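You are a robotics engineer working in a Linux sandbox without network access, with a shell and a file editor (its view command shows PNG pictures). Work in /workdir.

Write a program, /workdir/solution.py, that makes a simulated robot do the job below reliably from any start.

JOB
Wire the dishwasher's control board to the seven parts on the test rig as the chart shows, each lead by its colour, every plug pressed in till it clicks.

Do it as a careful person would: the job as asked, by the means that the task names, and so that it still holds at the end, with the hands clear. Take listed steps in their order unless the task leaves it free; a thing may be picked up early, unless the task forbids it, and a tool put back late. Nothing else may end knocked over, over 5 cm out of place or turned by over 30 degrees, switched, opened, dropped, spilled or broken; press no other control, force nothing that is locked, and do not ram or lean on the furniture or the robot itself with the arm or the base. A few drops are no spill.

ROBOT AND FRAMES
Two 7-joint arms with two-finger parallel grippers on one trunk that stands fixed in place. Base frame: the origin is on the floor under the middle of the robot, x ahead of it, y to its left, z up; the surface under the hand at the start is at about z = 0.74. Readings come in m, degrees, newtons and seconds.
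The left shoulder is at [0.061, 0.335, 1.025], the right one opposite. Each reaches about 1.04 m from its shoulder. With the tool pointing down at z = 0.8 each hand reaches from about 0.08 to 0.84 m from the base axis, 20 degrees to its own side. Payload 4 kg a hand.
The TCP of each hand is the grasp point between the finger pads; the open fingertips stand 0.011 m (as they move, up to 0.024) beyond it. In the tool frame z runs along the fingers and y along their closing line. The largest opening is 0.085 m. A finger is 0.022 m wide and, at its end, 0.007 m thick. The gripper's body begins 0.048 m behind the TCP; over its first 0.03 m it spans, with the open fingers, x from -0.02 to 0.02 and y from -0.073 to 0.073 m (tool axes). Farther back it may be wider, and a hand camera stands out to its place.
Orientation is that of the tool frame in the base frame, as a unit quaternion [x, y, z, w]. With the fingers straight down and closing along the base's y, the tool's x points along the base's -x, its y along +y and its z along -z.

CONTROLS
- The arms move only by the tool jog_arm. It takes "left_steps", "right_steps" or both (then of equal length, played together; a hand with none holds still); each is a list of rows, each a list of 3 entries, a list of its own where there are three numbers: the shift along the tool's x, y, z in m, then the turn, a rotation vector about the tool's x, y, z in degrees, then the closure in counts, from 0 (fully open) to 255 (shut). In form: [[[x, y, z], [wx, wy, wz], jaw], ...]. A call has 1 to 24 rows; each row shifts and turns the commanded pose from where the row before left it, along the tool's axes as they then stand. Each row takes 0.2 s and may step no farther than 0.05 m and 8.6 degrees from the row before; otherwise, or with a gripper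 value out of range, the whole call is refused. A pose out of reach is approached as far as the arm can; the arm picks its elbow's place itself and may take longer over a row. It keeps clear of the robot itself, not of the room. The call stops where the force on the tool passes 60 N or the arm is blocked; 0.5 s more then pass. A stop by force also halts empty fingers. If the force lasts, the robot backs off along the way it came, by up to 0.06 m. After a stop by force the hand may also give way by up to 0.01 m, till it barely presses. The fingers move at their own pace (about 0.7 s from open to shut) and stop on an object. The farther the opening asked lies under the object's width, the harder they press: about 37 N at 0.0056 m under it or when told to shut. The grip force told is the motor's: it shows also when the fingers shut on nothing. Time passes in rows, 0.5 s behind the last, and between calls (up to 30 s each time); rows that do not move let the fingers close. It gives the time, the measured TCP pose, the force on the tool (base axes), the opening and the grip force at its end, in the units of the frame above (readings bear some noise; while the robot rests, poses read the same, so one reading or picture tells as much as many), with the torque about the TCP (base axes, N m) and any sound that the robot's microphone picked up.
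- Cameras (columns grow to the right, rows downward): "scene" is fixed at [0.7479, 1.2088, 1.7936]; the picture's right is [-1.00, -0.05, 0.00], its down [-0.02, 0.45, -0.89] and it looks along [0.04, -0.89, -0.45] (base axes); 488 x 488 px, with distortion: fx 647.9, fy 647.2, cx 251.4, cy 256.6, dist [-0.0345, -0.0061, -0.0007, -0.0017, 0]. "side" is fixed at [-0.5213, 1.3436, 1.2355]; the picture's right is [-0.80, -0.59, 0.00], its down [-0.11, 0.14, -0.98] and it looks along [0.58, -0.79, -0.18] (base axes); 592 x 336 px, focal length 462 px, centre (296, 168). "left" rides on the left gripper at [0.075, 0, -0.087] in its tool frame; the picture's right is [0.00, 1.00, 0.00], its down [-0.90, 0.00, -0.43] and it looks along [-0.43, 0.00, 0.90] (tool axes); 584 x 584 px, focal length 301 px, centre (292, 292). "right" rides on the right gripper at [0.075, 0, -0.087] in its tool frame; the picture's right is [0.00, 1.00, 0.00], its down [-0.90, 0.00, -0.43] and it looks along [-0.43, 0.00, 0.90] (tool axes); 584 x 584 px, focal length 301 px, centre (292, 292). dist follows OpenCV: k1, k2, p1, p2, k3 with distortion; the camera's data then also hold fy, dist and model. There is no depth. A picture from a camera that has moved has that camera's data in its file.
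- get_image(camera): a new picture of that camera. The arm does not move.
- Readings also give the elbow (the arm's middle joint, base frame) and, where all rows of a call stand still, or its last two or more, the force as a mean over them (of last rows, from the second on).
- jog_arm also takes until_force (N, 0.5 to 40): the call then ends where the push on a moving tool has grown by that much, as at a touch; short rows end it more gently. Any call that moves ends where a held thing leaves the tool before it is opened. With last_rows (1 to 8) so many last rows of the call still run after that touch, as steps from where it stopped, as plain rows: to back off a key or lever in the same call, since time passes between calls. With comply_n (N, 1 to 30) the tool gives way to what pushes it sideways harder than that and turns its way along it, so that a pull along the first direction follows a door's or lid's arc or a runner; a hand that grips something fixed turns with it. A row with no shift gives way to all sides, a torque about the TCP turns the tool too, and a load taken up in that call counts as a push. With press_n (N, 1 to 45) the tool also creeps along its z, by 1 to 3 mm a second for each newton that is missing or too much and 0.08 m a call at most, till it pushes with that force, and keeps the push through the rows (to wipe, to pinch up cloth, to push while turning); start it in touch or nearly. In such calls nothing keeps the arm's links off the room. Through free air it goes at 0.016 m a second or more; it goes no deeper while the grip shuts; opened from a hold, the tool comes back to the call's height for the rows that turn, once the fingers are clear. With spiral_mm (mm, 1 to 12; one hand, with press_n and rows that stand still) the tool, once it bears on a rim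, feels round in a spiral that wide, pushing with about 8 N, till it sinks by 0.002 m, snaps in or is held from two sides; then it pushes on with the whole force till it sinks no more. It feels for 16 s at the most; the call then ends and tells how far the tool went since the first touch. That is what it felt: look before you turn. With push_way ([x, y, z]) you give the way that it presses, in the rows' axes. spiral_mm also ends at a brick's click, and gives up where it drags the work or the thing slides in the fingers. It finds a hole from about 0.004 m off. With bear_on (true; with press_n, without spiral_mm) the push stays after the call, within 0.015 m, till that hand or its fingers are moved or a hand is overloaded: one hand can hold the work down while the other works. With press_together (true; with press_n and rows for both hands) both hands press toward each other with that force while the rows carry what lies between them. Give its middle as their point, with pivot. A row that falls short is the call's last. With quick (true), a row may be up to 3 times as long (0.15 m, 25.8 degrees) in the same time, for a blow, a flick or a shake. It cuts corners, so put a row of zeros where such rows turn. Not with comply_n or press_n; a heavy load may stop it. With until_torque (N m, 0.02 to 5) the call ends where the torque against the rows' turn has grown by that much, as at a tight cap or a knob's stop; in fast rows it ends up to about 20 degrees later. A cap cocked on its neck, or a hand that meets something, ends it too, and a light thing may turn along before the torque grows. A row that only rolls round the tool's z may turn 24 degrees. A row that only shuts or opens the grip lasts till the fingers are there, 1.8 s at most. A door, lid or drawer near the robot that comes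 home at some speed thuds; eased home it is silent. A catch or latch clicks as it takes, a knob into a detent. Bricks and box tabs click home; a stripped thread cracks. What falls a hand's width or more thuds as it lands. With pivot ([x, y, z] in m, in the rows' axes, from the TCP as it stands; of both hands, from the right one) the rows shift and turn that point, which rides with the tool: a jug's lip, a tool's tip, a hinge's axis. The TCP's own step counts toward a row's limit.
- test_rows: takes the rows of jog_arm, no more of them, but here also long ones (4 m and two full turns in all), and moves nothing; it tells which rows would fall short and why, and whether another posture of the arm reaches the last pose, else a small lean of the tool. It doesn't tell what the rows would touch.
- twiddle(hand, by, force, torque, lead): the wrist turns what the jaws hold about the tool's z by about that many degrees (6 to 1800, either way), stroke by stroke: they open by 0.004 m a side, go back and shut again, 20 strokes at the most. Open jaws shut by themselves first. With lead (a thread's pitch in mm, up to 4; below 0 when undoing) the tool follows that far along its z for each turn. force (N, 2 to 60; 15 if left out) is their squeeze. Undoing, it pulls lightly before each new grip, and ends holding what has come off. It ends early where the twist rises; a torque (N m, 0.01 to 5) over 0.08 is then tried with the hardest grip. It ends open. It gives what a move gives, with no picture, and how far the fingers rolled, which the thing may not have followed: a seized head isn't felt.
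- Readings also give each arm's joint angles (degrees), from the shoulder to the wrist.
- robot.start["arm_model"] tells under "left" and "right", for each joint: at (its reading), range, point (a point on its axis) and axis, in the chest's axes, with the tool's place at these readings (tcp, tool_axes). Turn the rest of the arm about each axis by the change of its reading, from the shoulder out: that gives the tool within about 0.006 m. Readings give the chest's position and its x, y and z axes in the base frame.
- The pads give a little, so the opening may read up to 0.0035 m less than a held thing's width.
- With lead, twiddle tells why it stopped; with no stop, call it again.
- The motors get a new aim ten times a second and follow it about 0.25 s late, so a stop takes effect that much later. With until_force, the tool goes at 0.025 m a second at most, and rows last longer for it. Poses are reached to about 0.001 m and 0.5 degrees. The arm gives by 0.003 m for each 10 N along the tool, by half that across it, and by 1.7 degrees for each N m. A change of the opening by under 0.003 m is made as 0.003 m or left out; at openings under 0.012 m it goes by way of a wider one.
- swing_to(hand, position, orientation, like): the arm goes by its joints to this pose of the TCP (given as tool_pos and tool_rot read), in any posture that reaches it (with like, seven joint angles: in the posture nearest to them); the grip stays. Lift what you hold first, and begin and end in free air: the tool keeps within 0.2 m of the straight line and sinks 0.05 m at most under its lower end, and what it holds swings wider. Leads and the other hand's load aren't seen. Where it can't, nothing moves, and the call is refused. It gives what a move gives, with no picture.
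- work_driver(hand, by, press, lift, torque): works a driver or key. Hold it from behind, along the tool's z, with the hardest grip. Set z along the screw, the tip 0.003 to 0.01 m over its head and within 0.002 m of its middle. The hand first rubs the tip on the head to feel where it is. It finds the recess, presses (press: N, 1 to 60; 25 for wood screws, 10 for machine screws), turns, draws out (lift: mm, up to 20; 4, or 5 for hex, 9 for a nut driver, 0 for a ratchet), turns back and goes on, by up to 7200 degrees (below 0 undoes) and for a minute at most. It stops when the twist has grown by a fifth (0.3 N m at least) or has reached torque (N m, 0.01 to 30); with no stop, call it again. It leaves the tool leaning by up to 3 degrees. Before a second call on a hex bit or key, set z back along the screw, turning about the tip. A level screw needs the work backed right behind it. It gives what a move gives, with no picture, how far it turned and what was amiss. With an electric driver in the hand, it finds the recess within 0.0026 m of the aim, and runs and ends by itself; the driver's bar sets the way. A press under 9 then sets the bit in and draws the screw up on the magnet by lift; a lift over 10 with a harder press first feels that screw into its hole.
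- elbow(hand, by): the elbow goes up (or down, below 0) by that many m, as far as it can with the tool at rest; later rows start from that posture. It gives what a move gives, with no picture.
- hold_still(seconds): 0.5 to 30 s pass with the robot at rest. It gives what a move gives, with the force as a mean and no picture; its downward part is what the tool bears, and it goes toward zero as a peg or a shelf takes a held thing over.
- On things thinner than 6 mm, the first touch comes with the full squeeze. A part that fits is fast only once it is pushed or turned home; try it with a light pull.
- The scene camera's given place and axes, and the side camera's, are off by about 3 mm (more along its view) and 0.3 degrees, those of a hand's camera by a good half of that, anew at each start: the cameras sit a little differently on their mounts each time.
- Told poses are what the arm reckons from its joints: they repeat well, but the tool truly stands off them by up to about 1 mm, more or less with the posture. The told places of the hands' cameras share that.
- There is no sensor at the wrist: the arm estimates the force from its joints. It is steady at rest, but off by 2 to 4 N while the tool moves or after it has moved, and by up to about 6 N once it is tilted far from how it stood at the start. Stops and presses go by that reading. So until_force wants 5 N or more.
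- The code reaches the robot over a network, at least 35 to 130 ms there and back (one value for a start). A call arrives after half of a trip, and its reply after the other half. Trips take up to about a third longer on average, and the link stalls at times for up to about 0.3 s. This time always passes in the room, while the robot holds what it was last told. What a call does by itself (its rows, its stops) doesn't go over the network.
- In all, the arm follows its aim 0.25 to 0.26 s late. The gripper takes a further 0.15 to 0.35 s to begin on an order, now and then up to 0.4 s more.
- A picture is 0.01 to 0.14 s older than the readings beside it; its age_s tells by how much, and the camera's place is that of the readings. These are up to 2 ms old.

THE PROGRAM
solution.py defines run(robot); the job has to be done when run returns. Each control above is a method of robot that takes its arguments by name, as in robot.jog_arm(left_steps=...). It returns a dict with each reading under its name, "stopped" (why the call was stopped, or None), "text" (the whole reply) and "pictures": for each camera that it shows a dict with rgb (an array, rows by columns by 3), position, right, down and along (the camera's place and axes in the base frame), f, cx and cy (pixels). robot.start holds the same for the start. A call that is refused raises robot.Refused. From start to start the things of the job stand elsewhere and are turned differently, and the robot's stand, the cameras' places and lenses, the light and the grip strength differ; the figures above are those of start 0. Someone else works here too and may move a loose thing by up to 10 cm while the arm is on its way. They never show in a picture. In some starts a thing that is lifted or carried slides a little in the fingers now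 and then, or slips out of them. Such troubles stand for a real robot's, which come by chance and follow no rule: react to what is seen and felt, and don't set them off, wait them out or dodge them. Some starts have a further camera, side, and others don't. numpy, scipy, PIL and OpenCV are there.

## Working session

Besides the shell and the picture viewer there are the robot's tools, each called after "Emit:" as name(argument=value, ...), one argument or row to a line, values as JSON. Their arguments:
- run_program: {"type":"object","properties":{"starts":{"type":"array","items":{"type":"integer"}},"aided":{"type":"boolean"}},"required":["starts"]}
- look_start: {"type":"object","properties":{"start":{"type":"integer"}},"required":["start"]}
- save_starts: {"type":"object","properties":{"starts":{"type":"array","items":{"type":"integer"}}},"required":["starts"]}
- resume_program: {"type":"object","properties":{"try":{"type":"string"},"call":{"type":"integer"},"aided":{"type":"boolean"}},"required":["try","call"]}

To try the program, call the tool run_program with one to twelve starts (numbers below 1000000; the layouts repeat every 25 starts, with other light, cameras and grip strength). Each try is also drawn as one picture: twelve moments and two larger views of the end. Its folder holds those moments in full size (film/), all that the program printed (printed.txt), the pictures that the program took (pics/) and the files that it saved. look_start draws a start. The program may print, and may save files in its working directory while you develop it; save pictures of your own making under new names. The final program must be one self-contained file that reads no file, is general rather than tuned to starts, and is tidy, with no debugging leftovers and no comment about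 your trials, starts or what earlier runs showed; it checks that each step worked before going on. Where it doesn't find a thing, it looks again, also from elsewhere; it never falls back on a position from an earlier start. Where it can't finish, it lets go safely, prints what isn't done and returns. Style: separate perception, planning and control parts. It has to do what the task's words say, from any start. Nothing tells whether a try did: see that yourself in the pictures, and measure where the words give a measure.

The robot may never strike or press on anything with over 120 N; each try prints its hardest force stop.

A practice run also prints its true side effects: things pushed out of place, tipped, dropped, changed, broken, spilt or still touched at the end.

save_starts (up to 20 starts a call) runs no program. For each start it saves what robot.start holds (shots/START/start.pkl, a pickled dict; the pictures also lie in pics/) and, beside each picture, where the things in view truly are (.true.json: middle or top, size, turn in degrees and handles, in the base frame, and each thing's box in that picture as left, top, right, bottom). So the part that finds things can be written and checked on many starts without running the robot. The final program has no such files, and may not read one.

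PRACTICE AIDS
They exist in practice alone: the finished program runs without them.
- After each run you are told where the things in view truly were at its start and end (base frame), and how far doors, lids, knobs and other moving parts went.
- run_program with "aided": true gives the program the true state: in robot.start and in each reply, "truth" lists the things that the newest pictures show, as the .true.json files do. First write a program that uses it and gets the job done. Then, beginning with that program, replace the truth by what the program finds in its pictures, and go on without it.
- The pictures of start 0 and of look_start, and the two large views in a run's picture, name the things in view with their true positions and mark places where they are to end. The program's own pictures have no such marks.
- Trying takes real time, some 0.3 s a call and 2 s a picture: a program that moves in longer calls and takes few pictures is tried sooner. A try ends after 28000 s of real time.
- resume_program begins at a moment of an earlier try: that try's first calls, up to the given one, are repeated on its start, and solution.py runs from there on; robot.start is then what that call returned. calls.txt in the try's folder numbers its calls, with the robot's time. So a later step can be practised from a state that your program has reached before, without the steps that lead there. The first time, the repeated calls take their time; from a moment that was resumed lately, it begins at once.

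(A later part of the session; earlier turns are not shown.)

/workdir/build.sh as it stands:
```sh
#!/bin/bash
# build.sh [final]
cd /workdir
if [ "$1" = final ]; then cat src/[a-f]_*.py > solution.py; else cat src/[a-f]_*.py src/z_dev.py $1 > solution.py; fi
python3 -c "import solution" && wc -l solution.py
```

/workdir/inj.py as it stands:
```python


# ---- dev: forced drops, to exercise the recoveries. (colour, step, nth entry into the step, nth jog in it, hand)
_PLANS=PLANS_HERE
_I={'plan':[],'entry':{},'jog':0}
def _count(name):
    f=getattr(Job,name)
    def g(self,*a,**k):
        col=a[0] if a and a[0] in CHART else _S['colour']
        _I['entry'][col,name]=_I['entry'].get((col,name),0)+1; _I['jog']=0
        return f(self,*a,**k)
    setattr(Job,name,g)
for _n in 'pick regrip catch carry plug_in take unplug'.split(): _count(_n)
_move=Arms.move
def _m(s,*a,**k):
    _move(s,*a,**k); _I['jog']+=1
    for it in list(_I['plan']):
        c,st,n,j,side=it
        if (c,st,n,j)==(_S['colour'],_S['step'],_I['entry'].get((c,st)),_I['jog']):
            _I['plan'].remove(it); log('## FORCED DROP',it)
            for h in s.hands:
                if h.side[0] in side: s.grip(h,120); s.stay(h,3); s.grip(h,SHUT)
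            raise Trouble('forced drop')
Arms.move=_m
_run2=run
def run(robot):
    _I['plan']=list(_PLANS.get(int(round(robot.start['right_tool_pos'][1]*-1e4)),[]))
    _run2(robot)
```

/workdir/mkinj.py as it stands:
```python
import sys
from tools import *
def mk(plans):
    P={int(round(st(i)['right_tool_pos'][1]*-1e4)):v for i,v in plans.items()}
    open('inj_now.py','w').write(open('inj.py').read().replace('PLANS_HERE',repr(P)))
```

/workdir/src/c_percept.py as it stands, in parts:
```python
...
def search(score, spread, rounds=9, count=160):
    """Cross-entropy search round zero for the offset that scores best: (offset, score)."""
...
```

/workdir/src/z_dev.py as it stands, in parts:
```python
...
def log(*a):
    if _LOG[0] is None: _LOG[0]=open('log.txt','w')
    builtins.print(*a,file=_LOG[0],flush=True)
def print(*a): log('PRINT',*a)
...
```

```bash
cd /workdir
cat > sm.py <<'E'
import sys,re
ab=dict(prepare='',pick='P',regrip='G',catch='C',carry='',plug_in='I',take='T',unplug='U',grasp_seated='s',inspect='.',recover='r',put_down='D')
lim=int(sys.argv[2])
for s in sys.argv[3:]:
    out=''; col=None; c=0
    for l in open(f'/workdir/runs/{sys.argv[1]}_start{s}/log.txt'):
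        m=re.search(r' c (\d+)',l)
        if m: c=int(m[1])
        if l.startswith('=='):
            w=l.split()
            if w[2] in 'purple orange green yellow blue red black'.split() and w[2]!=col: col=w[2]; out+=' '+col[:3]+':'
            out+=ab.get(w[1],w[1][:2])
        elif l.startswith('##'): out+='#'
        elif l.startswith('PRINT'):
            t=re.sub(r'PRINT (\w+ lead: )?|stopped in row \d+ |; the commanded.*| hand|the ','',l.strip()); out+='[%d %s]'%(c,t[:38])
        elif 'heard' in l and (h:=re.findall(r'heard: ([^|\n]*)',l)[0].strip())!='snap': out+='{%d %s}'%(c,h)
        elif 'spiral' in l: out+='~'
        elif l.startswith('Traceback'): out+=' CRASH'
    print(s,out[:lim],'\n')
E
python3 sm.py 014 1100 5 19 24 2 0 9
```

```text
5  pur:PGCI~TI~. ora:PGCI~TI~. gre:PGCI~TI~. yel:PGCITI. blu:PGC[334 left missed plug]rCITI. red:PGCITI~. bla:PGCI~TI. 

19  pur:PGCITI~. ora:PGCITI~. gre:PGCITI~. yel:PGCI~TI~. blu:PGCITI. red:PGCITI~. bla:PGCITI~. 

24  pur:PGCI~TI~. ora:PGCITI~. gre:PGCITI~. yel:PGCI~TI~~[295 no click at J2]r.Us{306 pop}C[311 free yellow plug was not seen]rC[319 free yellow plug was not seen]rC[327 free yellow plug was not seen]rC[335 free yellow plug was not seen]rC[343 free yellow plug was not seen]rC[351 free yellow plug was not seen]Dr. blu:PGCI~TI~. red:PGCI~TI~. bla:PGCI~TI.[574 Not done: yellow lead is not plugged i] 

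2  pur:PGCITI~. ora:PGCITI. gre:PGC[183 left missed plug]rCITI~. yel:PGC[264 left missed plug]rC[276 left missed plug]rCITI~. blu:PGCI~TI~. red:PGCI~TI~. bla:PGCI~[518 no click at dry fan]rTC[529 (right): force on tool changed by as m]rC[536 free black plug was not seen]rC[544 free black plug was not seen]rC[552 free black plug was not seen]rC[560 free black plug was not seen]rC[568 free black plug was not seen]Dr.ssssssssssss[672 Not done: purple lead is not plugged i][672 Not done: orange lead is not plugged i][672 Not done: green lead is not plugged in][672 Not done: yellow lead is not plugged i][672 Not done: blue lead is not plugged int][672 Not done: red lead is not plugged into][672 Not done: black lead is not plugged in] 

0  pur:PGCIT#[70 forced drop]r.Us{82 pop}C[87 free purple plug was not seen]rC[95 free purple plug was not seen]rC[103 free purple plug was not seen]rC[111 free purple plug was not seen]rC[119 free purple plug was not seen]rC[127 free purple plug was not seen]Dr. ora:PGCI~TI~. gre:PG#{220 thud}[222 forced drop]r.PGC[268 free green plug was not seen]rC[276 free green plug was not seen]rC[284 free green plug was not seen]rC[292 free green plug was not seen]rC[300 free green plug was not seen]rC[308 free green plug was not seen]Dr. yel:PG[330 (right): force on tool passed its limi]rG[338 (right): held thing left tool]rG[346 (right): held thing left tool]rG[357 (right): held thing left tool]rG[368 (right): held thing left tool]rG[379 (right): held thing left tool]r[380 (right): held thing left tool]Dr. blu:PGC#{427 thud}[429 forced drop]rC[442 left missed plug]rC[455 left missed plug]rCI~TI. red:PGCITI. bla:PGCIT#[633 forced drop]r.Us{645 pop}C[650 free black plug was not seen]rC[658 free black plug was not seen]rC[666 free black plug was not seen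]rC[674 free black plug was not seen]rC[682 

9  pur:PGC#{40 thud, thud}[42 forced drop]r.P[73 a pose is out of reach]r.P[89 (right): force on tool changed by as m]r.P[118 a pose is out of reach]r.P[134 (right): force on tool changed by as m]r.P[162 (right): force on tool changed by as m]r.P[178 (right): force on tool changed by as m]Dr. ora:PGC#[222 forced drop]rTC[240 free orange plug was not seen]rC[248 free orange plug was not seen]rC[256 free orange plug was not seen]rC[264 free orange plug was not seen]rC[272 free orange plug was not seen]rC[280 free orange plug was not seen]Dr. gre:PGCITI~. yel:PGCI~T#[421 forced drop]r.Us{433 pop}C[438 free yellow plug was not seen]rC[446 free yellow plug was not seen]rC[454 free yellow plug was not seen]rC[462 free yellow plug was not seen]rC[470 free yellow plug was not seen]rC[478 free yellow plug was not seen]Dr. blu:PG#{501 thud}[503 forced drop]r.PGCI~TI. red:PG#{595 thud, thud}[597 forced drop]r.PGC[657 left missed plug]rC[672 left missed plug]rCI~T[699 (left): held thing left tool]r.Us{714 pop}C[719 free red plug was not seen]rC[727 free red plug was not seen]rC[735 free red plug w 
```

```bash
cd /workdir && wc -l src/*.py && cat src/a_base.py src/b_model.py
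```

```text
   54 src/a_base.py
   52 src/b_model.py
  322 src/c_percept.py
  133 src/d_plan.py
  118 src/e_control.py
  306 src/f_task.py
   71 src/z_dev.py
 1056 total
from contextlib import suppress

import cv2
import numpy as np
from scipy.spatial.transform import Rotation

# ======================================================================================
# Geometry
# ======================================================================================

X, Y, Z = np.eye(3)


def turn(vector):
    """Rotation matrix (or matrices) of rotation vectors in degrees."""
    return Rotation.from_rotvec(vector, degrees=True).as_matrix()


def rotvec(matrix):
    return Rotation.from_matrix(matrix).as_rotvec(degrees=True)


def unit(v):
    return v / np.linalg.norm(v, axis=-1, keepdims=True)


class Pose:
    """A frame: origin p and axes R (as columns)."""

    def __init__(self, p=(0, 0, 0), R=np.eye(3)):
        self.p, self.R = np.array(p, float), np.array(R, float)

    def __matmul__(self, other):
        return Pose(self.p + self.R @ other.p, self.R @ other.R)

    def inv(self):
        return Pose(-self.R.T @ self.p, self.R.T)

    def apply(self, points):
        return np.asarray(points) @ self.R.T + self.p

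    def shifted(self, by):
        """The frame moved along the base's axes."""
        return Pose(self.p + by, self.R)

    def along(self, by):
        """The frame moved along its own axes."""
        return Pose(self.apply(by), self.R)

    def distance(self, other):
        return np.linalg.norm(self.p - other.p)

    def angle(self, other):
        return np.linalg.norm(rotvec(self.R.T @ other.R))


# ======================================================================================
# What is known of the job, the parts and the hands (m, degrees)
# ======================================================================================

# The rig's frame: origin in the mouth of J4, x towards the parts, y towards J1.
SOCKETS = {f"J{i}": (0.0, (4 - i) * 0.046, 0.0) for i in range(1, 8)}
SOCKETS.update({
    "door latch": (0.100, 0.15, -0.006), "flow meter": (0.100, 0.05, -0.006),
    "dispenser": (0.100, -0.05, -0.006), "water valve": (0.100, -0.15, -0.006),
    "drain pump": (0.175, 0.12, -0.006), "heater": (0.175, 0.0, -0.006), "dry fan": (0.175, -0.12, -0.006),
})
SLOT = np.array([0.0036, 0.0056])       # half sizes of a socket's dark mouth
RIG_HEIGHT = 0.780                      # about; measured at every start
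TRAY_BELOW_RIG = 0.036

# The wiring chart, in the order of work. The slack of the leads to the front row stands up in
# loops that lean to the right, so those go in from right to left; the long leads follow.
CHART = {
    "purple": ("dispenser", "J7"), "orange": ("water valve", "J6"), "green": ("flow meter", "J5"),
    "yellow": ("door latch", "J2"), "blue": ("drain pump", "J1"), "red": ("heater", "J3"), "black": ("dry fan", "J4"),
}
# Hue, its tolerance, and the least saturation.
HUES = {"red": (3, 11, 0.45), "orange": (21, 9, 0.55), "yellow": (48, 13, 0.42),
        "green": (124, 28, 0.30), "blue": (226, 20, 0.30), "purple": (281, 25, 0.30)}

# A plug's frame: origin in the middle of the body's front face, x through its thickness,
# y along its width, z out of its nose. Boxes are (middle, half sizes).
BODY = np.array([[0, 0, -0.0114], [0.0057, 0.0083, 0.0114]])
NOSE = np.array([[0, 0, 0.0047], [0.0028, 0.0053, 0.0047]])
UPRIGHT = turn(180 * X)                 # a plug's axes as it goes into a socket

# Edges of one half of the open gripper as its own camera should show them:
# two ends (pixels from the picture's middle, at 301.3 px focal length) and their depths.
OUTLINE = np.array([[-109.0, 50.2, -104.9, 70.6, 0.120, 0.124], [-104.2, 86.8, -134.8, 156.1, 0.122, 0.094],
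                    [-150.4, 179.7, -128.8, 231.1, 0.065, 0.055], [-64.1, 199.5, -44.0, 199.5, 0.065, 0.065],
                    [-185.3, 105.0, -156.2, 66.5, 0.098, 0.108], [-106.6, 227.0, -79.2, 213.0, 0.063, 0.066]])
OUTLINE_FOCAL = 301.3
TIP = 0.0245                            # the nearly shut fingertips, beyond the TCP


def gripper_boxes(gap):
    """The gripper at this opening as boxes in its tool frame."""
    tip = TIP - 0.0135 * (gap / 0.085) ** 2
    boxes = [[[0, 0, -0.064], [0.014, 0.04, 0.016]]]
    for side in (-1, 1):
        boxes += [[[0, side * (gap / 2 + 0.004), tip - 0.019], [0.011, 0.004, 0.019]],
                  [[0, side * (gap / 2 + 0.011), tip - 0.026], [0.007, 0.004, 0.02]],
                  [[0, side * (gap / 2 + 0.012), tip - 0.052], [0.015, 0.012, 0.018]],
                  [[0, side * (gap / 4 + 0.038), tip - 0.072], [0.009, 0.033 - gap / 4, 0.03]]]
    return np.array(boxes)
```

```bash
cd /workdir && cat src/c_percept.py
```

```text
# ======================================================================================
# Perception
# ======================================================================================

def search(score, spread, rounds=9, count=160):
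    """Cross-entropy search round zero for the offset that scores best: (offset, score)."""
    rng = np.random.default_rng(0)
    spread = np.array(spread, float)
    elite = np.zeros((1, len(spread)))
    tries = rng.standard_normal((6 * count, len(spread)))
    for _ in range(rounds):
        tries = np.vstack([tries, elite[:3]])
        elite = tries[np.argsort(-score(tries * spread))[:count // 8]]
        covariance = 1.4 * np.atleast_2d(np.cov(elite.T)) + 1e-7 * np.eye(len(spread))
        tries = rng.multivariate_normal(elite.mean(0), covariance, count)
    best = elite.mean(0) * spread
    return best, float(score(best[None])[0])


def sample(image, uv):
    """The image between its pixels; zero outside it."""
    flat = uv.reshape(len(uv), -1, 2).astype(np.float32)
    return cv2.remap(image, flat, None, cv2.INTER_LINEAR).reshape(uv.shape[:-1] + image.shape[2:])


def ramp(value, low, high):
    return np.clip((value - low) / (high - low), 0, 1)


def camera_offset(pictures):
    """Where a hand camera truly sits, in its told axes, from the outline of the open gripper."""
    brightest = np.max([p["rgb"].max(2) for p in pictures], axis=0)
    grey = cv2.GaussianBlur(np.minimum(brightest, 130).astype(np.float32), (0, 0), 0.7)
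    ends = [np.c_[OUTLINE[:, i:i + 2] / OUTLINE_FOCAL, np.ones(len(OUTLINE))] * OUTLINE[:, [4 + i // 2]] for i in (0, 2)]
    points = np.linspace(*ends, 8, axis=1).reshape(-1, 3)
    outward = np.repeat(unit(OUTLINE[:, 2:4] - OUTLINE[:, :2])[:, ::-1] * [1.2, -1.2], 8, axis=0)
    points, outward = np.vstack([points, points * [-1, 1, 1]]), np.vstack([outward, outward * [-1, 1]])
    middle = np.array([pictures[0]["cx"], pictures[0]["cy"]]) - 0.5

    def score(offsets):
        q = points - offsets[:, None]
        uv = middle + pictures[0]["f"] * q[..., :2] / q[..., 2:]
        return (sample(grey, uv + outward) - sample(grey, uv - outward)).mean(1)

    offset, contrast = search(score, [0.0015, 0.0015, 0.0025], count=240)
    return offset if contrast > 25 else np.zeros(3)


class View:
    """A hand camera's picture, its true place, and how far off the grippers are in it."""

    def __init__(self, picture, offset, grippers):
        axes = np.array([picture["right"], picture["down"], picture["along"]]).T
        self.camera = Pose(picture["position"], axes).along(offset)
        self.f, self.middle = picture["f"], np.array([picture["cx"], picture["cy"]]) - 0.5
        self.rgb = cv2.GaussianBlur(picture["rgb"].astype(np.float32) / 255, (0, 0), 0.6)
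        self.hue, self.saturation, self.value = cv2.split(cv2.cvtColor(self.rgb, cv2.COLOR_RGB2HSV))
        self.gripper_depth = self._depth_of(grippers)

    def project(self, points):
        q = (points - self.camera.p) @ self.camera.R
        return self.middle + self.f * q[..., :2] / np.maximum(q[..., 2:], 0.01)

    def depth(self, point):
        return (point - self.camera.p) @ self.camera.R[:, 2]

    def _depth_of(self, grippers):
        height, width = self.value.shape
        u, v = np.meshgrid(np.arange(0, width, 2) + 0.5, np.arange(0, height, 2) + 0.5)
        rays = np.stack([(u - self.middle[0]) / self.f, (v - self.middle[1]) / self.f, np.ones_like(u)])
        depth = np.full(u.shape, 9, np.float32)
        for pose, gap in grippers:
            eye = pose.inv() @ self.camera
            slowness = (1 / (np.tensordot(eye.R, rays, 1) + 1e-12)).astype(np.float32)
            for middle, half in gripper_boxes(gap):
                a, b = (np.float32(middle + s * half - eye.p)[:, None, None] * slowness for s in (-1, 1))
                enter, leave = np.minimum(a, b).max(0), np.maximum(a, b).min(0)
                depth = np.where((enter < leave) & (enter > 0), np.minimum(depth, enter), depth)
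        return cv2.resize(depth, (width, height), interpolation=cv2.INTER_NEAREST)

    def clear(self, depth=5.0, margin=2):
        """1 where no gripper stands nearer than this depth."""
        return cv2.erode(np.float32(self.gripper_depth > depth), np.ones((2 * margin + 1,) * 2))

    def coloured(self, colour, depth):
        """How much each pixel looks like a lead of this colour at about this depth, 0 to 1."""
        if colour == "black":
            around = cv2.medianBlur(np.uint8(self.value * 255), 2 * int(0.03 * self.f / max(depth, 0.1)) + 1) / np.float32(255)
            dark = np.maximum(ramp(self.value / (around + 0.01), 0.92, 0.62), ramp(self.value, 0.24, 0.14))
            return dark * ramp(self.value, 0.55, 0.4) * ramp(self.saturation * self.value, 0.14, 0.08)
        hue, tolerance, least = HUES[colour]
        off = np.abs((self.hue - hue + 180) % 360 - 180)
        return (ramp(off, 1.3 * tolerance, 0.7 * tolerance) * ramp(self.saturation, least - 0.08, least + 0.1)
                * ramp(self.saturation * self.value, 0.05, 0.13))

    def pale(self):
        """How much each pixel looks like a plug's white nose."""
        return ramp(self.saturation, 0.45, 0.3) * ramp(self.value, 0.15, 0.4)


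class Plan:
    """A grid over the table, to look at pictures from straight above (rows along x, columns along y)."""

    def __init__(self, cell, height, low=(0.45, -1.0), high=(1.0, 0.25)):
        self.cell = cell
        x, y = np.meshgrid(*(np.arange(a, b, cell) for a, b in zip(low, high)), indexing="ij")
        self.points = np.dstack([x, y, np.full_like(x, height)])

    def of(self, view, image):
        return sample(image, view.project(self.points))

    def mean(self, image, offsets, yaw=0.0):
        """For every cell, the image's mean at these offsets from it, turned by yaw."""
        shifts = np.rint(np.array(offsets)[:, :2] @ turn(Z * yaw)[:2, :2].T / self.cell).astype(int)
        return sum(np.roll(image, -shift, (0, 1)) for shift in shifts) / len(shifts)


def grid(xs, ys):
    """All pairs of these millimetre values, in metres."""
    return [(x / 1000, y / 1000) for x in xs for y in ys]


# ---- the rig

OPEN_MOUTH = 0.38                       # the least contrast of a socket with nothing in it


def spot_rig(view, names):
    """The rig's rough pose: where the most dark mouths in bright frames fall on these sockets."""
    plan = Plan(0.0015, RIG_HEIGHT - 0.003)
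    grey = plan.of(view, view.value)
    frame = np.min([plan.mean(grey, grid([s * 6], (-4.5, 0, 4.5))) for s in (-1, 1)]
                   + [plan.mean(grey, grid((-3, 0, 3), [s * 9])) for s in (-1, 1)], axis=0)
    mouths = ramp((frame - plan.mean(grey, grid((-1.5, 1.5), (-3, 0, 3)))) / (frame + 0.1), 0.05, 0.4)
    mouths = cv2.GaussianBlur(cv2.dilate(mouths, np.ones((2, 2))), (0, 0), 0.8)
    best = (-1.0, None)
    for yaw in np.arange(-30, 30.1, 1.0):
        votes = plan.mean(mouths, [SOCKETS[name] for name in names], yaw)
        if votes.max() > best[0]:
            x, y, _ = plan.points[np.unravel_index(votes.argmax(), votes.shape)]
            best = (votes.max(), Pose([x, y, RIG_HEIGHT], turn(Z * yaw)))
    return best[1]


def mouth_contrast(views, middles, axes):
    """How dark the sockets' mouths are against their frames: (tries, sockets), the best of the views' mean."""
    rim = np.array([[s, t] for s in (-1, 1) for t in (-0.6, 0, 0.6)] + [[t, s] for s in (-1, 1) for t in (-0.5, 0.5)])
    across = np.trunc(rim)
    rings = np.array([rim * SLOT + across * gap for gap in (-0.0020, -0.0008, 0.0008, 0.0020)])
    points = middles[:, :, None, None] + np.einsum("nij,rkj->nrki", axes[:, :, :2], rings)[:, None]
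    total = weight = 0
    for view, image in views:
        grey, clear = np.moveaxis(sample(image, view.project(points)), -1, 0)
        inner, outer = grey[:, :, :2].mean(2), grey[:, :, 2:].mean(2)
        seen = clear.min(2)
        total = total + (seen * (outer - inner) / (outer + 0.1)).mean(-1)
        weight = weight + seen.mean(-1)
    return total / np.maximum(weight, 1)


def fit_rig(views, rig, names, spread):
    """The rig's pose refined on these sockets (spread: x, y, z, yaw), and each one's contrast."""
    views = [(view, np.dstack([view.value, view.clear()])) for view in views]
    places = np.array([SOCKETS[name] for name in names])

    def contrast(offsets):
        axes = turn(offsets[:, 3:] * Z) @ rig.R
        middles = rig.p + offsets[:, None, :3] + places @ axes.transpose(0, 2, 1)
        return mouth_contrast(views, middles, axes)

    offset, _ = search(lambda offsets: contrast(offsets).sum(1), spread, rounds=8, count=100)
    return Pose(rig.p + offset[:3], turn(offset[3] * Z) @ rig.R), contrast(offset[None])[0]


# ---- plugs

def box_edges(box):
    """A box's twelve edges: points along each, and the outward axes of its two faces."""
    middle, half = box
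    points, faces = [], []
    for k in range(3):
        along, a, b = np.roll(np.eye(3), -k, axis=0)
        for s, t in ((-1, -1), (-1, 1), (1, -1), (1, 1)):
            points.append([middle + half * (s * a + t * b + f * along) for f in (-0.75, -0.25, 0.25, 0.75)])
            faces.append([s * a, t * b])
    return np.array(points), np.array(faces)


class PlugEvidence:
    """Tells how well a plug of one colour, at given poses, matches one view."""

    EDGES = [box_edges(BODY), box_edges(NOSE)]
    CORD = np.array([[0, 0, z] for z in (-0.027, -0.031, -0.035)])

    def __init__(self, view, colour, near):
        self.view, self.spill = view, 0.5 if colour == "black" else 0.85
        clear = view.clear() if colour == "black" else view.clear(view.depth(near) - 0.004, 1)
        self.images = [np.dstack([view.rgb, view.coloured(colour, view.depth(near))]), np.dstack([view.rgb, view.pale()])]
        self.clear = [clear, view.clear(view.depth(near), 0)]

    def outline(self, part, p, R):
        """The mean contrast along the outline of the body (0) or the nose (1)."""
        points, faces = self.EDGES[part]
        eye = np.einsum("nij,ni->nj", R, self.view.camera.p - p)
        facing = np.einsum("efj,nej->nef", faces, eye[:, None] - points[:, 0]) > 0
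        edges = np.argsort(facing[..., 0] == facing[..., 1], axis=1, kind="stable")[:, :6]
        on_outline = np.take_along_axis(facing[..., 0] != facing[..., 1], edges, 1)
        uv = self.view.project(p[:, None, None] + points[edges] @ R.transpose(0, 2, 1)[:, None])
        along = uv[:, :, -1] - uv[:, :, 0]
        length = np.linalg.norm(along, axis=-1) * on_outline
        centre = self.view.project(p + R @ (BODY, NOSE)[part][0])
        outward = unit(along[..., ::-1] * [1, -1] + 1e-9)
        outward = (outward * np.sign((outward * (uv[:, :, 0] - centre[:, None])).sum(-1))[..., None])[:, :, None]
        scale = self.view.f / self.view.depth(p[0])
        total = 0
        for step in (1.0, max(1.8, 0.0016 * scale)):
            inner, outer = (sample(self.images[part], uv + s * step * outward) for s in (-1, 1))
            jump = np.abs(inner[..., :3] - outer[..., :3]).max(-1)
            match = inner[..., 3] * (0.1 + jump / (jump + 0.1))
            if part == 0:
                match = match * (1 - self.spill * outer[..., 3]) - 0.25 * (1 - inner[..., 3])
            total = total + (match * sample(self.clear[part], uv)).mean(-1)
        return (total * length).sum(1) / (2 * length.sum(1) + 1e-9)

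    def __call__(self, p, R):
        uv = self.view.project(p[:, None] + self.CORD @ R.transpose(0, 2, 1))
        cord = (sample(self.images[0], uv)[..., 3] * sample(self.clear[0], uv)).mean(1)
        return self.outline(0, p, R) + 0.4 * self.outline(1, p, R) + 0.12 * cord


def fit_plug(views, colour, guess, shift, twist, stiffness=0.01):
    """The pose near the guess that matches the views best, and the match (about 1 in clear sight).

    shift and twist tell how far it may lie off along and about the guess's own axes."""
    evidence = [PlugEvidence(view, colour, guess.apply(BODY[0])) for view in views]
    spread = np.r_[shift, twist] + 1e-6

    def poses(offsets):
        R = guess.R @ turn(offsets[:, 3:])
        return guess.apply(BODY[0] + offsets[:, :3]) - R @ BODY[0], R

    def match(offsets):
        return np.mean([e(*poses(offsets)) for e in evidence], axis=0)

    offset, _ = search(lambda o: match(o) - stiffness * ((o / spread) ** 2).sum(1), spread, rounds=10)
    p, R = poses(offset[None])
    return Pose(p[0], R[0]), float(match(offset[None])[0])


def lying(place, yaw):
    """The frame of a plug that lies flat, its nose towards yaw."""
    nose = turn(Z * yaw) @ X
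    return Pose(place, np.array([-Z, np.cross(nose, -Z), nose]).T)


def spot_plugs(view, colour, height, allowed, count=3):
    """Rough poses of what looks most like lying plugs of this colour, where allowed(points) holds."""
    plan = Plan(0.002, height, low=(0.5, -0.96), high=(0.94, 0.2))
    clear = view.clear()
    body = plan.of(view, cv2.GaussianBlur(view.coloured(colour, view.camera.p[2] - height) * clear, (0, 0), 0.7))
    bright = plan.of(view, view.value * view.pale())
    least_nose = 0.0 if colour == "black" else 0.3
    responses = []
    yaws = np.arange(0, 360, 10)
    for yaw in yaws:
        def stands_out(image, inner, *around):
            return plan.mean(image, inner, yaw) - np.max([plan.mean(image, a, yaw) for a in around], axis=0)

        block = stands_out(body, grid((-8, 0, 8), (-5, 5)), *(grid((-8, 0, 8), [y]) for y in (-15, 15)))
        cord = stands_out(body, grid((-20, -26, -32), [0]), *(grid((-20, -26, -32), [y]) for y in (-8, 8)))
        nose = stands_out(bright, grid([17], (-2, 2)), *(grid([x], [y]) for x, y in ((17, -12), (17, 12), (29, 0), (4, 0))))
        responses.append(ramp(block, -0.1, 1) * (0.2 + ramp(cord, 0, 1)) * (least_nose + ramp(nose, 0.03, 0.3)))
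    best = np.max(responses, axis=0) * allowed(plan.points)
    found = []
    while len(found) < count and best.max() > 0.03:
        cell = np.unravel_index(best.argmax(), best.shape)
        middle = plan.points[cell]
        found.append(lying(middle, yaws[np.argmax([r[cell] for r in responses])]).along(-BODY[0]))
        best[np.linalg.norm(plan.points - middle, axis=-1) < 0.02] = 0
    return found


def lying_plugs(view, colour, height, allowed):
    """The plugs of this colour that lie at this height where allowed(points) holds."""
    black = colour == "black"
    fits = [fit_plug([view], colour, guess, [0, 0.002, 0.002], [8, 0, 0])
            for guess in spot_plugs(view, colour, height, allowed, 6 if black else 3)]
    least = max([0.72 if black else 0.48] + [0.75 * match for _, match in fits])
    return [plug for plug, match in fits if match >= least]


def hanging_plug(view, colour, guess, shift):
    """The plug that hangs by its cord near the guess, however it is turned, and the match."""
    fits = [fit_plug([view], colour, Pose(guess.p, turn(yaw * Z) @ guess.R), shift, [2, 2, 12]) for yaw in (0, -45, 45, 90)]
    return max(fits, key=lambda fit: fit[1])


def shows_plug(view, colour, plug):
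    """Whether the view shows this colour where a plug with this frame has its body."""
    uv = view.project(plug.apply([[0, y, z] for y in (-0.004, 0.004) for z in (-0.01, -0.015, -0.02)]))[None]
    return (sample(view.coloured(colour, view.depth(plug.p)), uv) * sample(view.clear(), uv)).mean() > 0.5


def follow_rig(view, rig, seated):
    """The rig's pose now, from its free sockets; seated tells the colours in the others."""
    free = [name for name in SOCKETS if name not in seated]

    def refined(guess):
        pose, contrast = fit_rig([view], guess, free, [0.003, 0.003, 1e-6, 0.6 if len(free) > 3 else 1e-6])
        pose = pose if np.median(contrast) > OPEN_MOUTH else guess
        plugs = [shows_plug(view, colour, pose @ Pose(SOCKETS[name], UPRIGHT)) for name, colour in seated.items()]
        return sum(contrast > OPEN_MOUTH) + sum(plugs), pose

    if not free:
        return rig
    found = [refined(rig)]
    if found[0][0] <= len(SOCKETS) / 2:
        rough = spot_rig(view, free)
        found.append(refined(rough.shifted(Z * (rig.p[2] - rough.p[2]))))
    return max(found, key=lambda fit: fit[0])[1]
```

```bash
cd /workdir && cat src/d_plan.py src/e_control.py
```

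```text
# ======================================================================================
# Planning
# ======================================================================================

OPEN, ROUND_HANGING, ROUND_BODY, ROUND_NOSE, SHUT = 0, 150, 165, 185, 255   # closures
BODY_GAP, NOSE_GAP = (0.0145, 0.0190), (0.0040, 0.0075)     # openings on a well held plug
IN_MOUTH, ON_RIM = 0.007, 0.0085        # a plug's height over its seat, at most and at least
SLANT = 33                              # of the right hand to a plug that it is to press in
WORKING = UPRIGHT @ turn(SLANT * Y)     # the right hand then; its camera looks straight down
CAMERA = Pose([0.075, 0, -0.087])       # in the tool frame
SHOULDER = {"left": np.array([0.061, 0.335, 1.025]), "right": np.array([0.061, -0.335, 1.025])}
WRIST, WRIST_REACH = 0.31, 0.712        # the wrist's distance behind the TCP, and its reach
LEFT_POSTURE = [-40, 66, -58, 93, 132, -58, -54]            # elbow out, forearm level
CRUISE = 0.96                           # a height at which fingertips clear the plugged leads
PARKED = Pose([0.56, 0.25, 1.07], UPRIGHT @ np.array([-Z, -X, Y]).T)    # the left tool, out of the way
HANGING = np.array([0.047, 0, -0.244])  # a lead's free plug, from its upright one


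def body_grasp(slant):
    """The right tool in a plug's frame, on the body's narrow sides, slant degrees off its length."""
    axes = turn(slant * Y)
    tips = -Z * (0.0025 + 0.011 * axes[0, 2]) + X * 0.004 * max(0, (slant - SLANT) / (90 - SLANT))
    return Pose(tips - TIP * axes[:, 2], axes)


def nose_grasp(droop):
    """The left tool in a plug's frame, from the side, on the flats of the nose."""
    axes = turn(droop * -X) @ np.array([-Z, -X, Y]).T
    corner = 0.0015 * Z + (0.013 - 0.0003 * droop) * Y
    return Pose(corner - 0.011 * axes[:, 0] - TIP * axes[:, 2], axes)


def within_reach(pose, side, axis=None):
    """The tool pose, turned about its fingertips (and this axis) till the wrist can get there."""
    tips = pose.apply(TIP * Z)
    if axis is None:
        axis = unit(np.cross(Z, SHOULDER[side] - tips))
    for angle in range(36):
        R = turn(axis * angle) @ pose.R
        if np.linalg.norm(tips - (WRIST + TIP) * R[:, 2] - SHOULDER[side]) < WRIST_REACH:
            break
    return Pose(tips - TIP * R[:, 2], R)


def top_grasp(plug):
    """The right tool on a lying plug; where it has to lean, its lower finger stays off the tray."""
    grasp = within_reach(plug @ body_grasp(90), "right")
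    return grasp.shifted(Z * abs(grasp.R[2, 1]) * 0.012)


def hanging_grasp(plug):
    """The left tool on a hanging plug's nose; shutting the fingers turns the plug the rest of the way."""
    yaw = yaw_of(plug)
    return Pose(plug.p, turn(Z * np.clip(yaw - np.clip(yaw, -20, 20), -10, 25)) @ UPRIGHT) @ nose_grasp(0)


def looking_from(place):
    """The right tool's pose that puts its camera at this place, looking down."""
    return within_reach(Pose(place, WORKING) @ CAMERA.inv(), "right")


def heading(pose):
    """How far the right tool is rolled from its working attitude, the way round that its wrist can go."""
    outward = pose.p - SHOULDER["right"]
    middle = np.degrees(np.arctan2(outward[1], outward[0]))
    return middle + (np.degrees(np.arctan2(pose.R[0, 1], -pose.R[1, 1])) - middle + 180) % 360 - 180


def yaw_of(plug):
    """How far an upright plug is turned, within a quarter turn: it is the same from both sides."""
    return (np.degrees(np.arctan2(plug.R[1, 0], plug.R[0, 0])) + 90) % 180 - 90


def raised(pose, height):
    """The right tool's pose at this height at least, drawn in as far as the arm needs."""
    pose = pose.shifted(Z * max(0, height - pose.p[2]))
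    while np.linalg.norm(pose.apply(-WRIST * Z) - SHOULDER["right"]) > WRIST_REACH + 0.001:
        pose = pose.shifted(0.005 * unit((SHOULDER["right"] - pose.p) * [1, 1, 0]))
    return pose


def halfway(start, goal):
    """The right tool between two poses."""
    z = unit(start.R[:, 2] + goal.R[:, 2])
    x = unit(np.cross(turn(Z * (heading(start) + heading(goal)) / 2) @ -Y, z))
    return Pose((start.p + goal.p) / 2, np.array([x, np.cross(z, x), z]).T)


def route(start, goal):
    """The right tool's way up, across and down."""
    way = [raised(start, CRUISE), raised(goal, CRUISE)]
    if abs(heading(goal) - heading(start)) > 120:
        way.insert(1, halfway(*way))
    return way + [goal]


def straight_rows(start, goal, count, jaw):
    """The rows of jog_arm that lead from one pose to another."""
    shift, twist = (goal.p - start.p) / count, rotvec(start.R.T @ goal.R) / count
    return [[((start.R @ turn(twist * i)).T @ shift).tolist(), twist.tolist(), jaw] for i in range(count)]


class Layout:
    """The places of the work, which follow the rig."""

    def __init__(self, rig):
        self.rig = rig
        self.lying_height = rig.p[2] - TRAY_BELOW_RIG + BODY[1, 0]
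        beside = rig.p[1] + 0.24
        self.regrip = Pose([0.61, beside, 1.10], turn(27 * Y) @ UPRIGHT)
        self.dangle = Pose([0.61, beside, 1.125], UPRIGHT)

    def seat(self, socket):
        """A plug's frame when it is home in this socket."""
        return self.rig @ Pose(SOCKETS[socket], UPRIGHT)

    def over_rig(self, side=0.0):
        """The right tool's pose for a look at all the sockets."""
        return looking_from(self.rig.apply([-0.03, side, 0.27]))

    def lookouts(self, first):
        """The right tool's poses for a search of the table, beginning near this place."""
        middle = self.rig.p[1]
        sides = [middle + offset for offset in (0.3, -0.33, 0.43, -0.46, 0)]
        ys = [np.clip(first[1], sides[3], sides[2])] + sorted(sides, key=lambda y: abs(y - first[1]))
        return [looking_from([x, y, 1.03]) for x, y in zip((0.57, 0.66) * 3, ys)]

    def off_rig(self, points):
        """Whether these points lie on the table, clear of the rig and of the chart behind it."""
        local = self.rig.inv().apply(points)
        return (np.abs(local[..., 1]) > np.where(local[..., 0] < 0.23, 0.2, 0.25)) & (points[..., 0] > 0.53)


# ======================================================================================
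# Control
# ======================================================================================

class Trouble(Exception):
    """A step did not work."""


class Hand:
    """One arm's latest readings and the plug that it holds: the right by the body, the left by the nose."""

    def __init__(self, side, ajar, gaps):
        self.side, self.ajar, self.gaps = side, ajar, gaps
        self.jaw = OPEN
        self.held = None                    # the plug's frame in the tool frame
        self.camera_offset = np.zeros(3)

    def read(self, reply):
        side = self.side
        self.pose = Pose(reply[side + "_tool_pos"], Rotation.from_quat(reply[side + "_tool_rot"]).as_matrix())
        self.gap = reply[side + "_finger_gap"]
        if not self.gaps[0] < self.gap < self.gaps[1]:
            self.held = None

    @property
    def plug(self):
        if not self.held:
            raise Trouble(f"the {self.side} hand has lost the plug")
        return self.pose @ self.held

    def placing(self, plug):
        """The tool pose that puts the held plug at this frame."""
        return plug @ self.plug.inv() @ self.pose


class Arms:
    """The robot's calls, in terms of poses in the base frame."""

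    def __init__(self, robot):
        self.robot = robot
        self.left, self.right = self.hands = Hand("left", ROUND_NOSE, NOSE_GAP), Hand("right", ROUND_BODY, BODY_GAP)
        self.clicks = 0
        self.note(robot.start)

    def note(self, reply):
        for hand in self.hands:
            if hand.side + "_tool_pos" in reply:
                hand.read(reply)
        sounds = [line for line in reply["text"].splitlines() if line.startswith("heard")]
        self.clicks += any("snap" in line or "click" in line for line in sounds)
        return reply

    def call(self, control, **arguments):
        try:
            return self.note(getattr(self.robot, control)(**arguments))
        except self.robot.Refused as refusal:
            raise Trouble(f"{control} was refused: {refusal}") from refusal

    def move(self, goals, step=0.04, swivel=7.5, **options):
        """Takes each hand straight to its pose, in step with the other, as far as the arms reach."""
        def rows_left():
            return 1 + int(max(max(h.pose.distance(g) / step, h.pose.angle(g) / swivel) for h, g in goals.items()))

        for _ in range(0, rows_left(), 24):
            steps = {h.side + "_steps": straight_rows(h.pose, g, rows_left(), h.jaw)[:24] for h, g in goals.items()}
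            stopped = self.call("jog_arm", **steps, **options)["stopped"]
            if stopped:
                raise Trouble(stopped)

    def go(self, ways, within=0.006, **options):
        """Takes each hand through its list of poses, makes up for what is missing, and checks the arrival."""
        def amiss(allowed):
            return {h: way[-1] for h, way in ways.items()
                    if h.pose.distance(way[-1]) > allowed or h.pose.angle(way[-1]) > 1 + 300 * allowed}

        for goals in zip(*ways.values()):
            self.move(dict(zip(ways, goals)), **options)
        for allowed in (within, 1.5 * within):
            if amiss(allowed):
                self.move(amiss(allowed), **options)
        if amiss(within + 0.003):
            raise Trouble("a pose is out of reach")

    def swing(self, hand, pose, like):
        self.call("swing_to", hand=hand.side, position=pose.p.tolist(), like=like,
                  orientation=Rotation.from_matrix(pose.R).as_quat().tolist())

    def stay(self, hand, rows=1, **options):
        self.call("jog_arm", **{hand.side + "_steps": [[[0, 0, 0], [0, 0, 0], hand.jaw]] * rows}, **options)

    def grip(self, hand, jaw):
        hand.jaw = jaw
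        self.stay(hand)

    def clasp(self, hand, held):
        """Shuts the hand on a plug that will then lie at this frame in it."""
        hand.held = held
        self.grip(hand, SHUT)
        if not hand.held:
            raise Trouble(f"the {hand.side} hand missed the plug")

    def let_go(self, hand, back):
        """Opens the hand and draws it back along its fingers, which hooks no lead."""
        if hand.jaw == SHUT:
            self.grip(hand, hand.ajar)
        self.move({hand: hand.pose.along(-back * Z)}, step=0.025)

    def press(self, hand, force, **options):
        """Pushes straight down with this force."""
        self.stay(hand, 6, press_n=force, push_way=(hand.pose.R.T @ -Z).tolist(), **options)

    def picture(self, hand):
        return self.call("get_image", camera=hand.side)["pictures"][hand.side]

    def view(self, hand, picture=None):
        return View(picture or self.picture(hand), hand.camera_offset, [(h.pose, h.gap) for h in self.hands])
```

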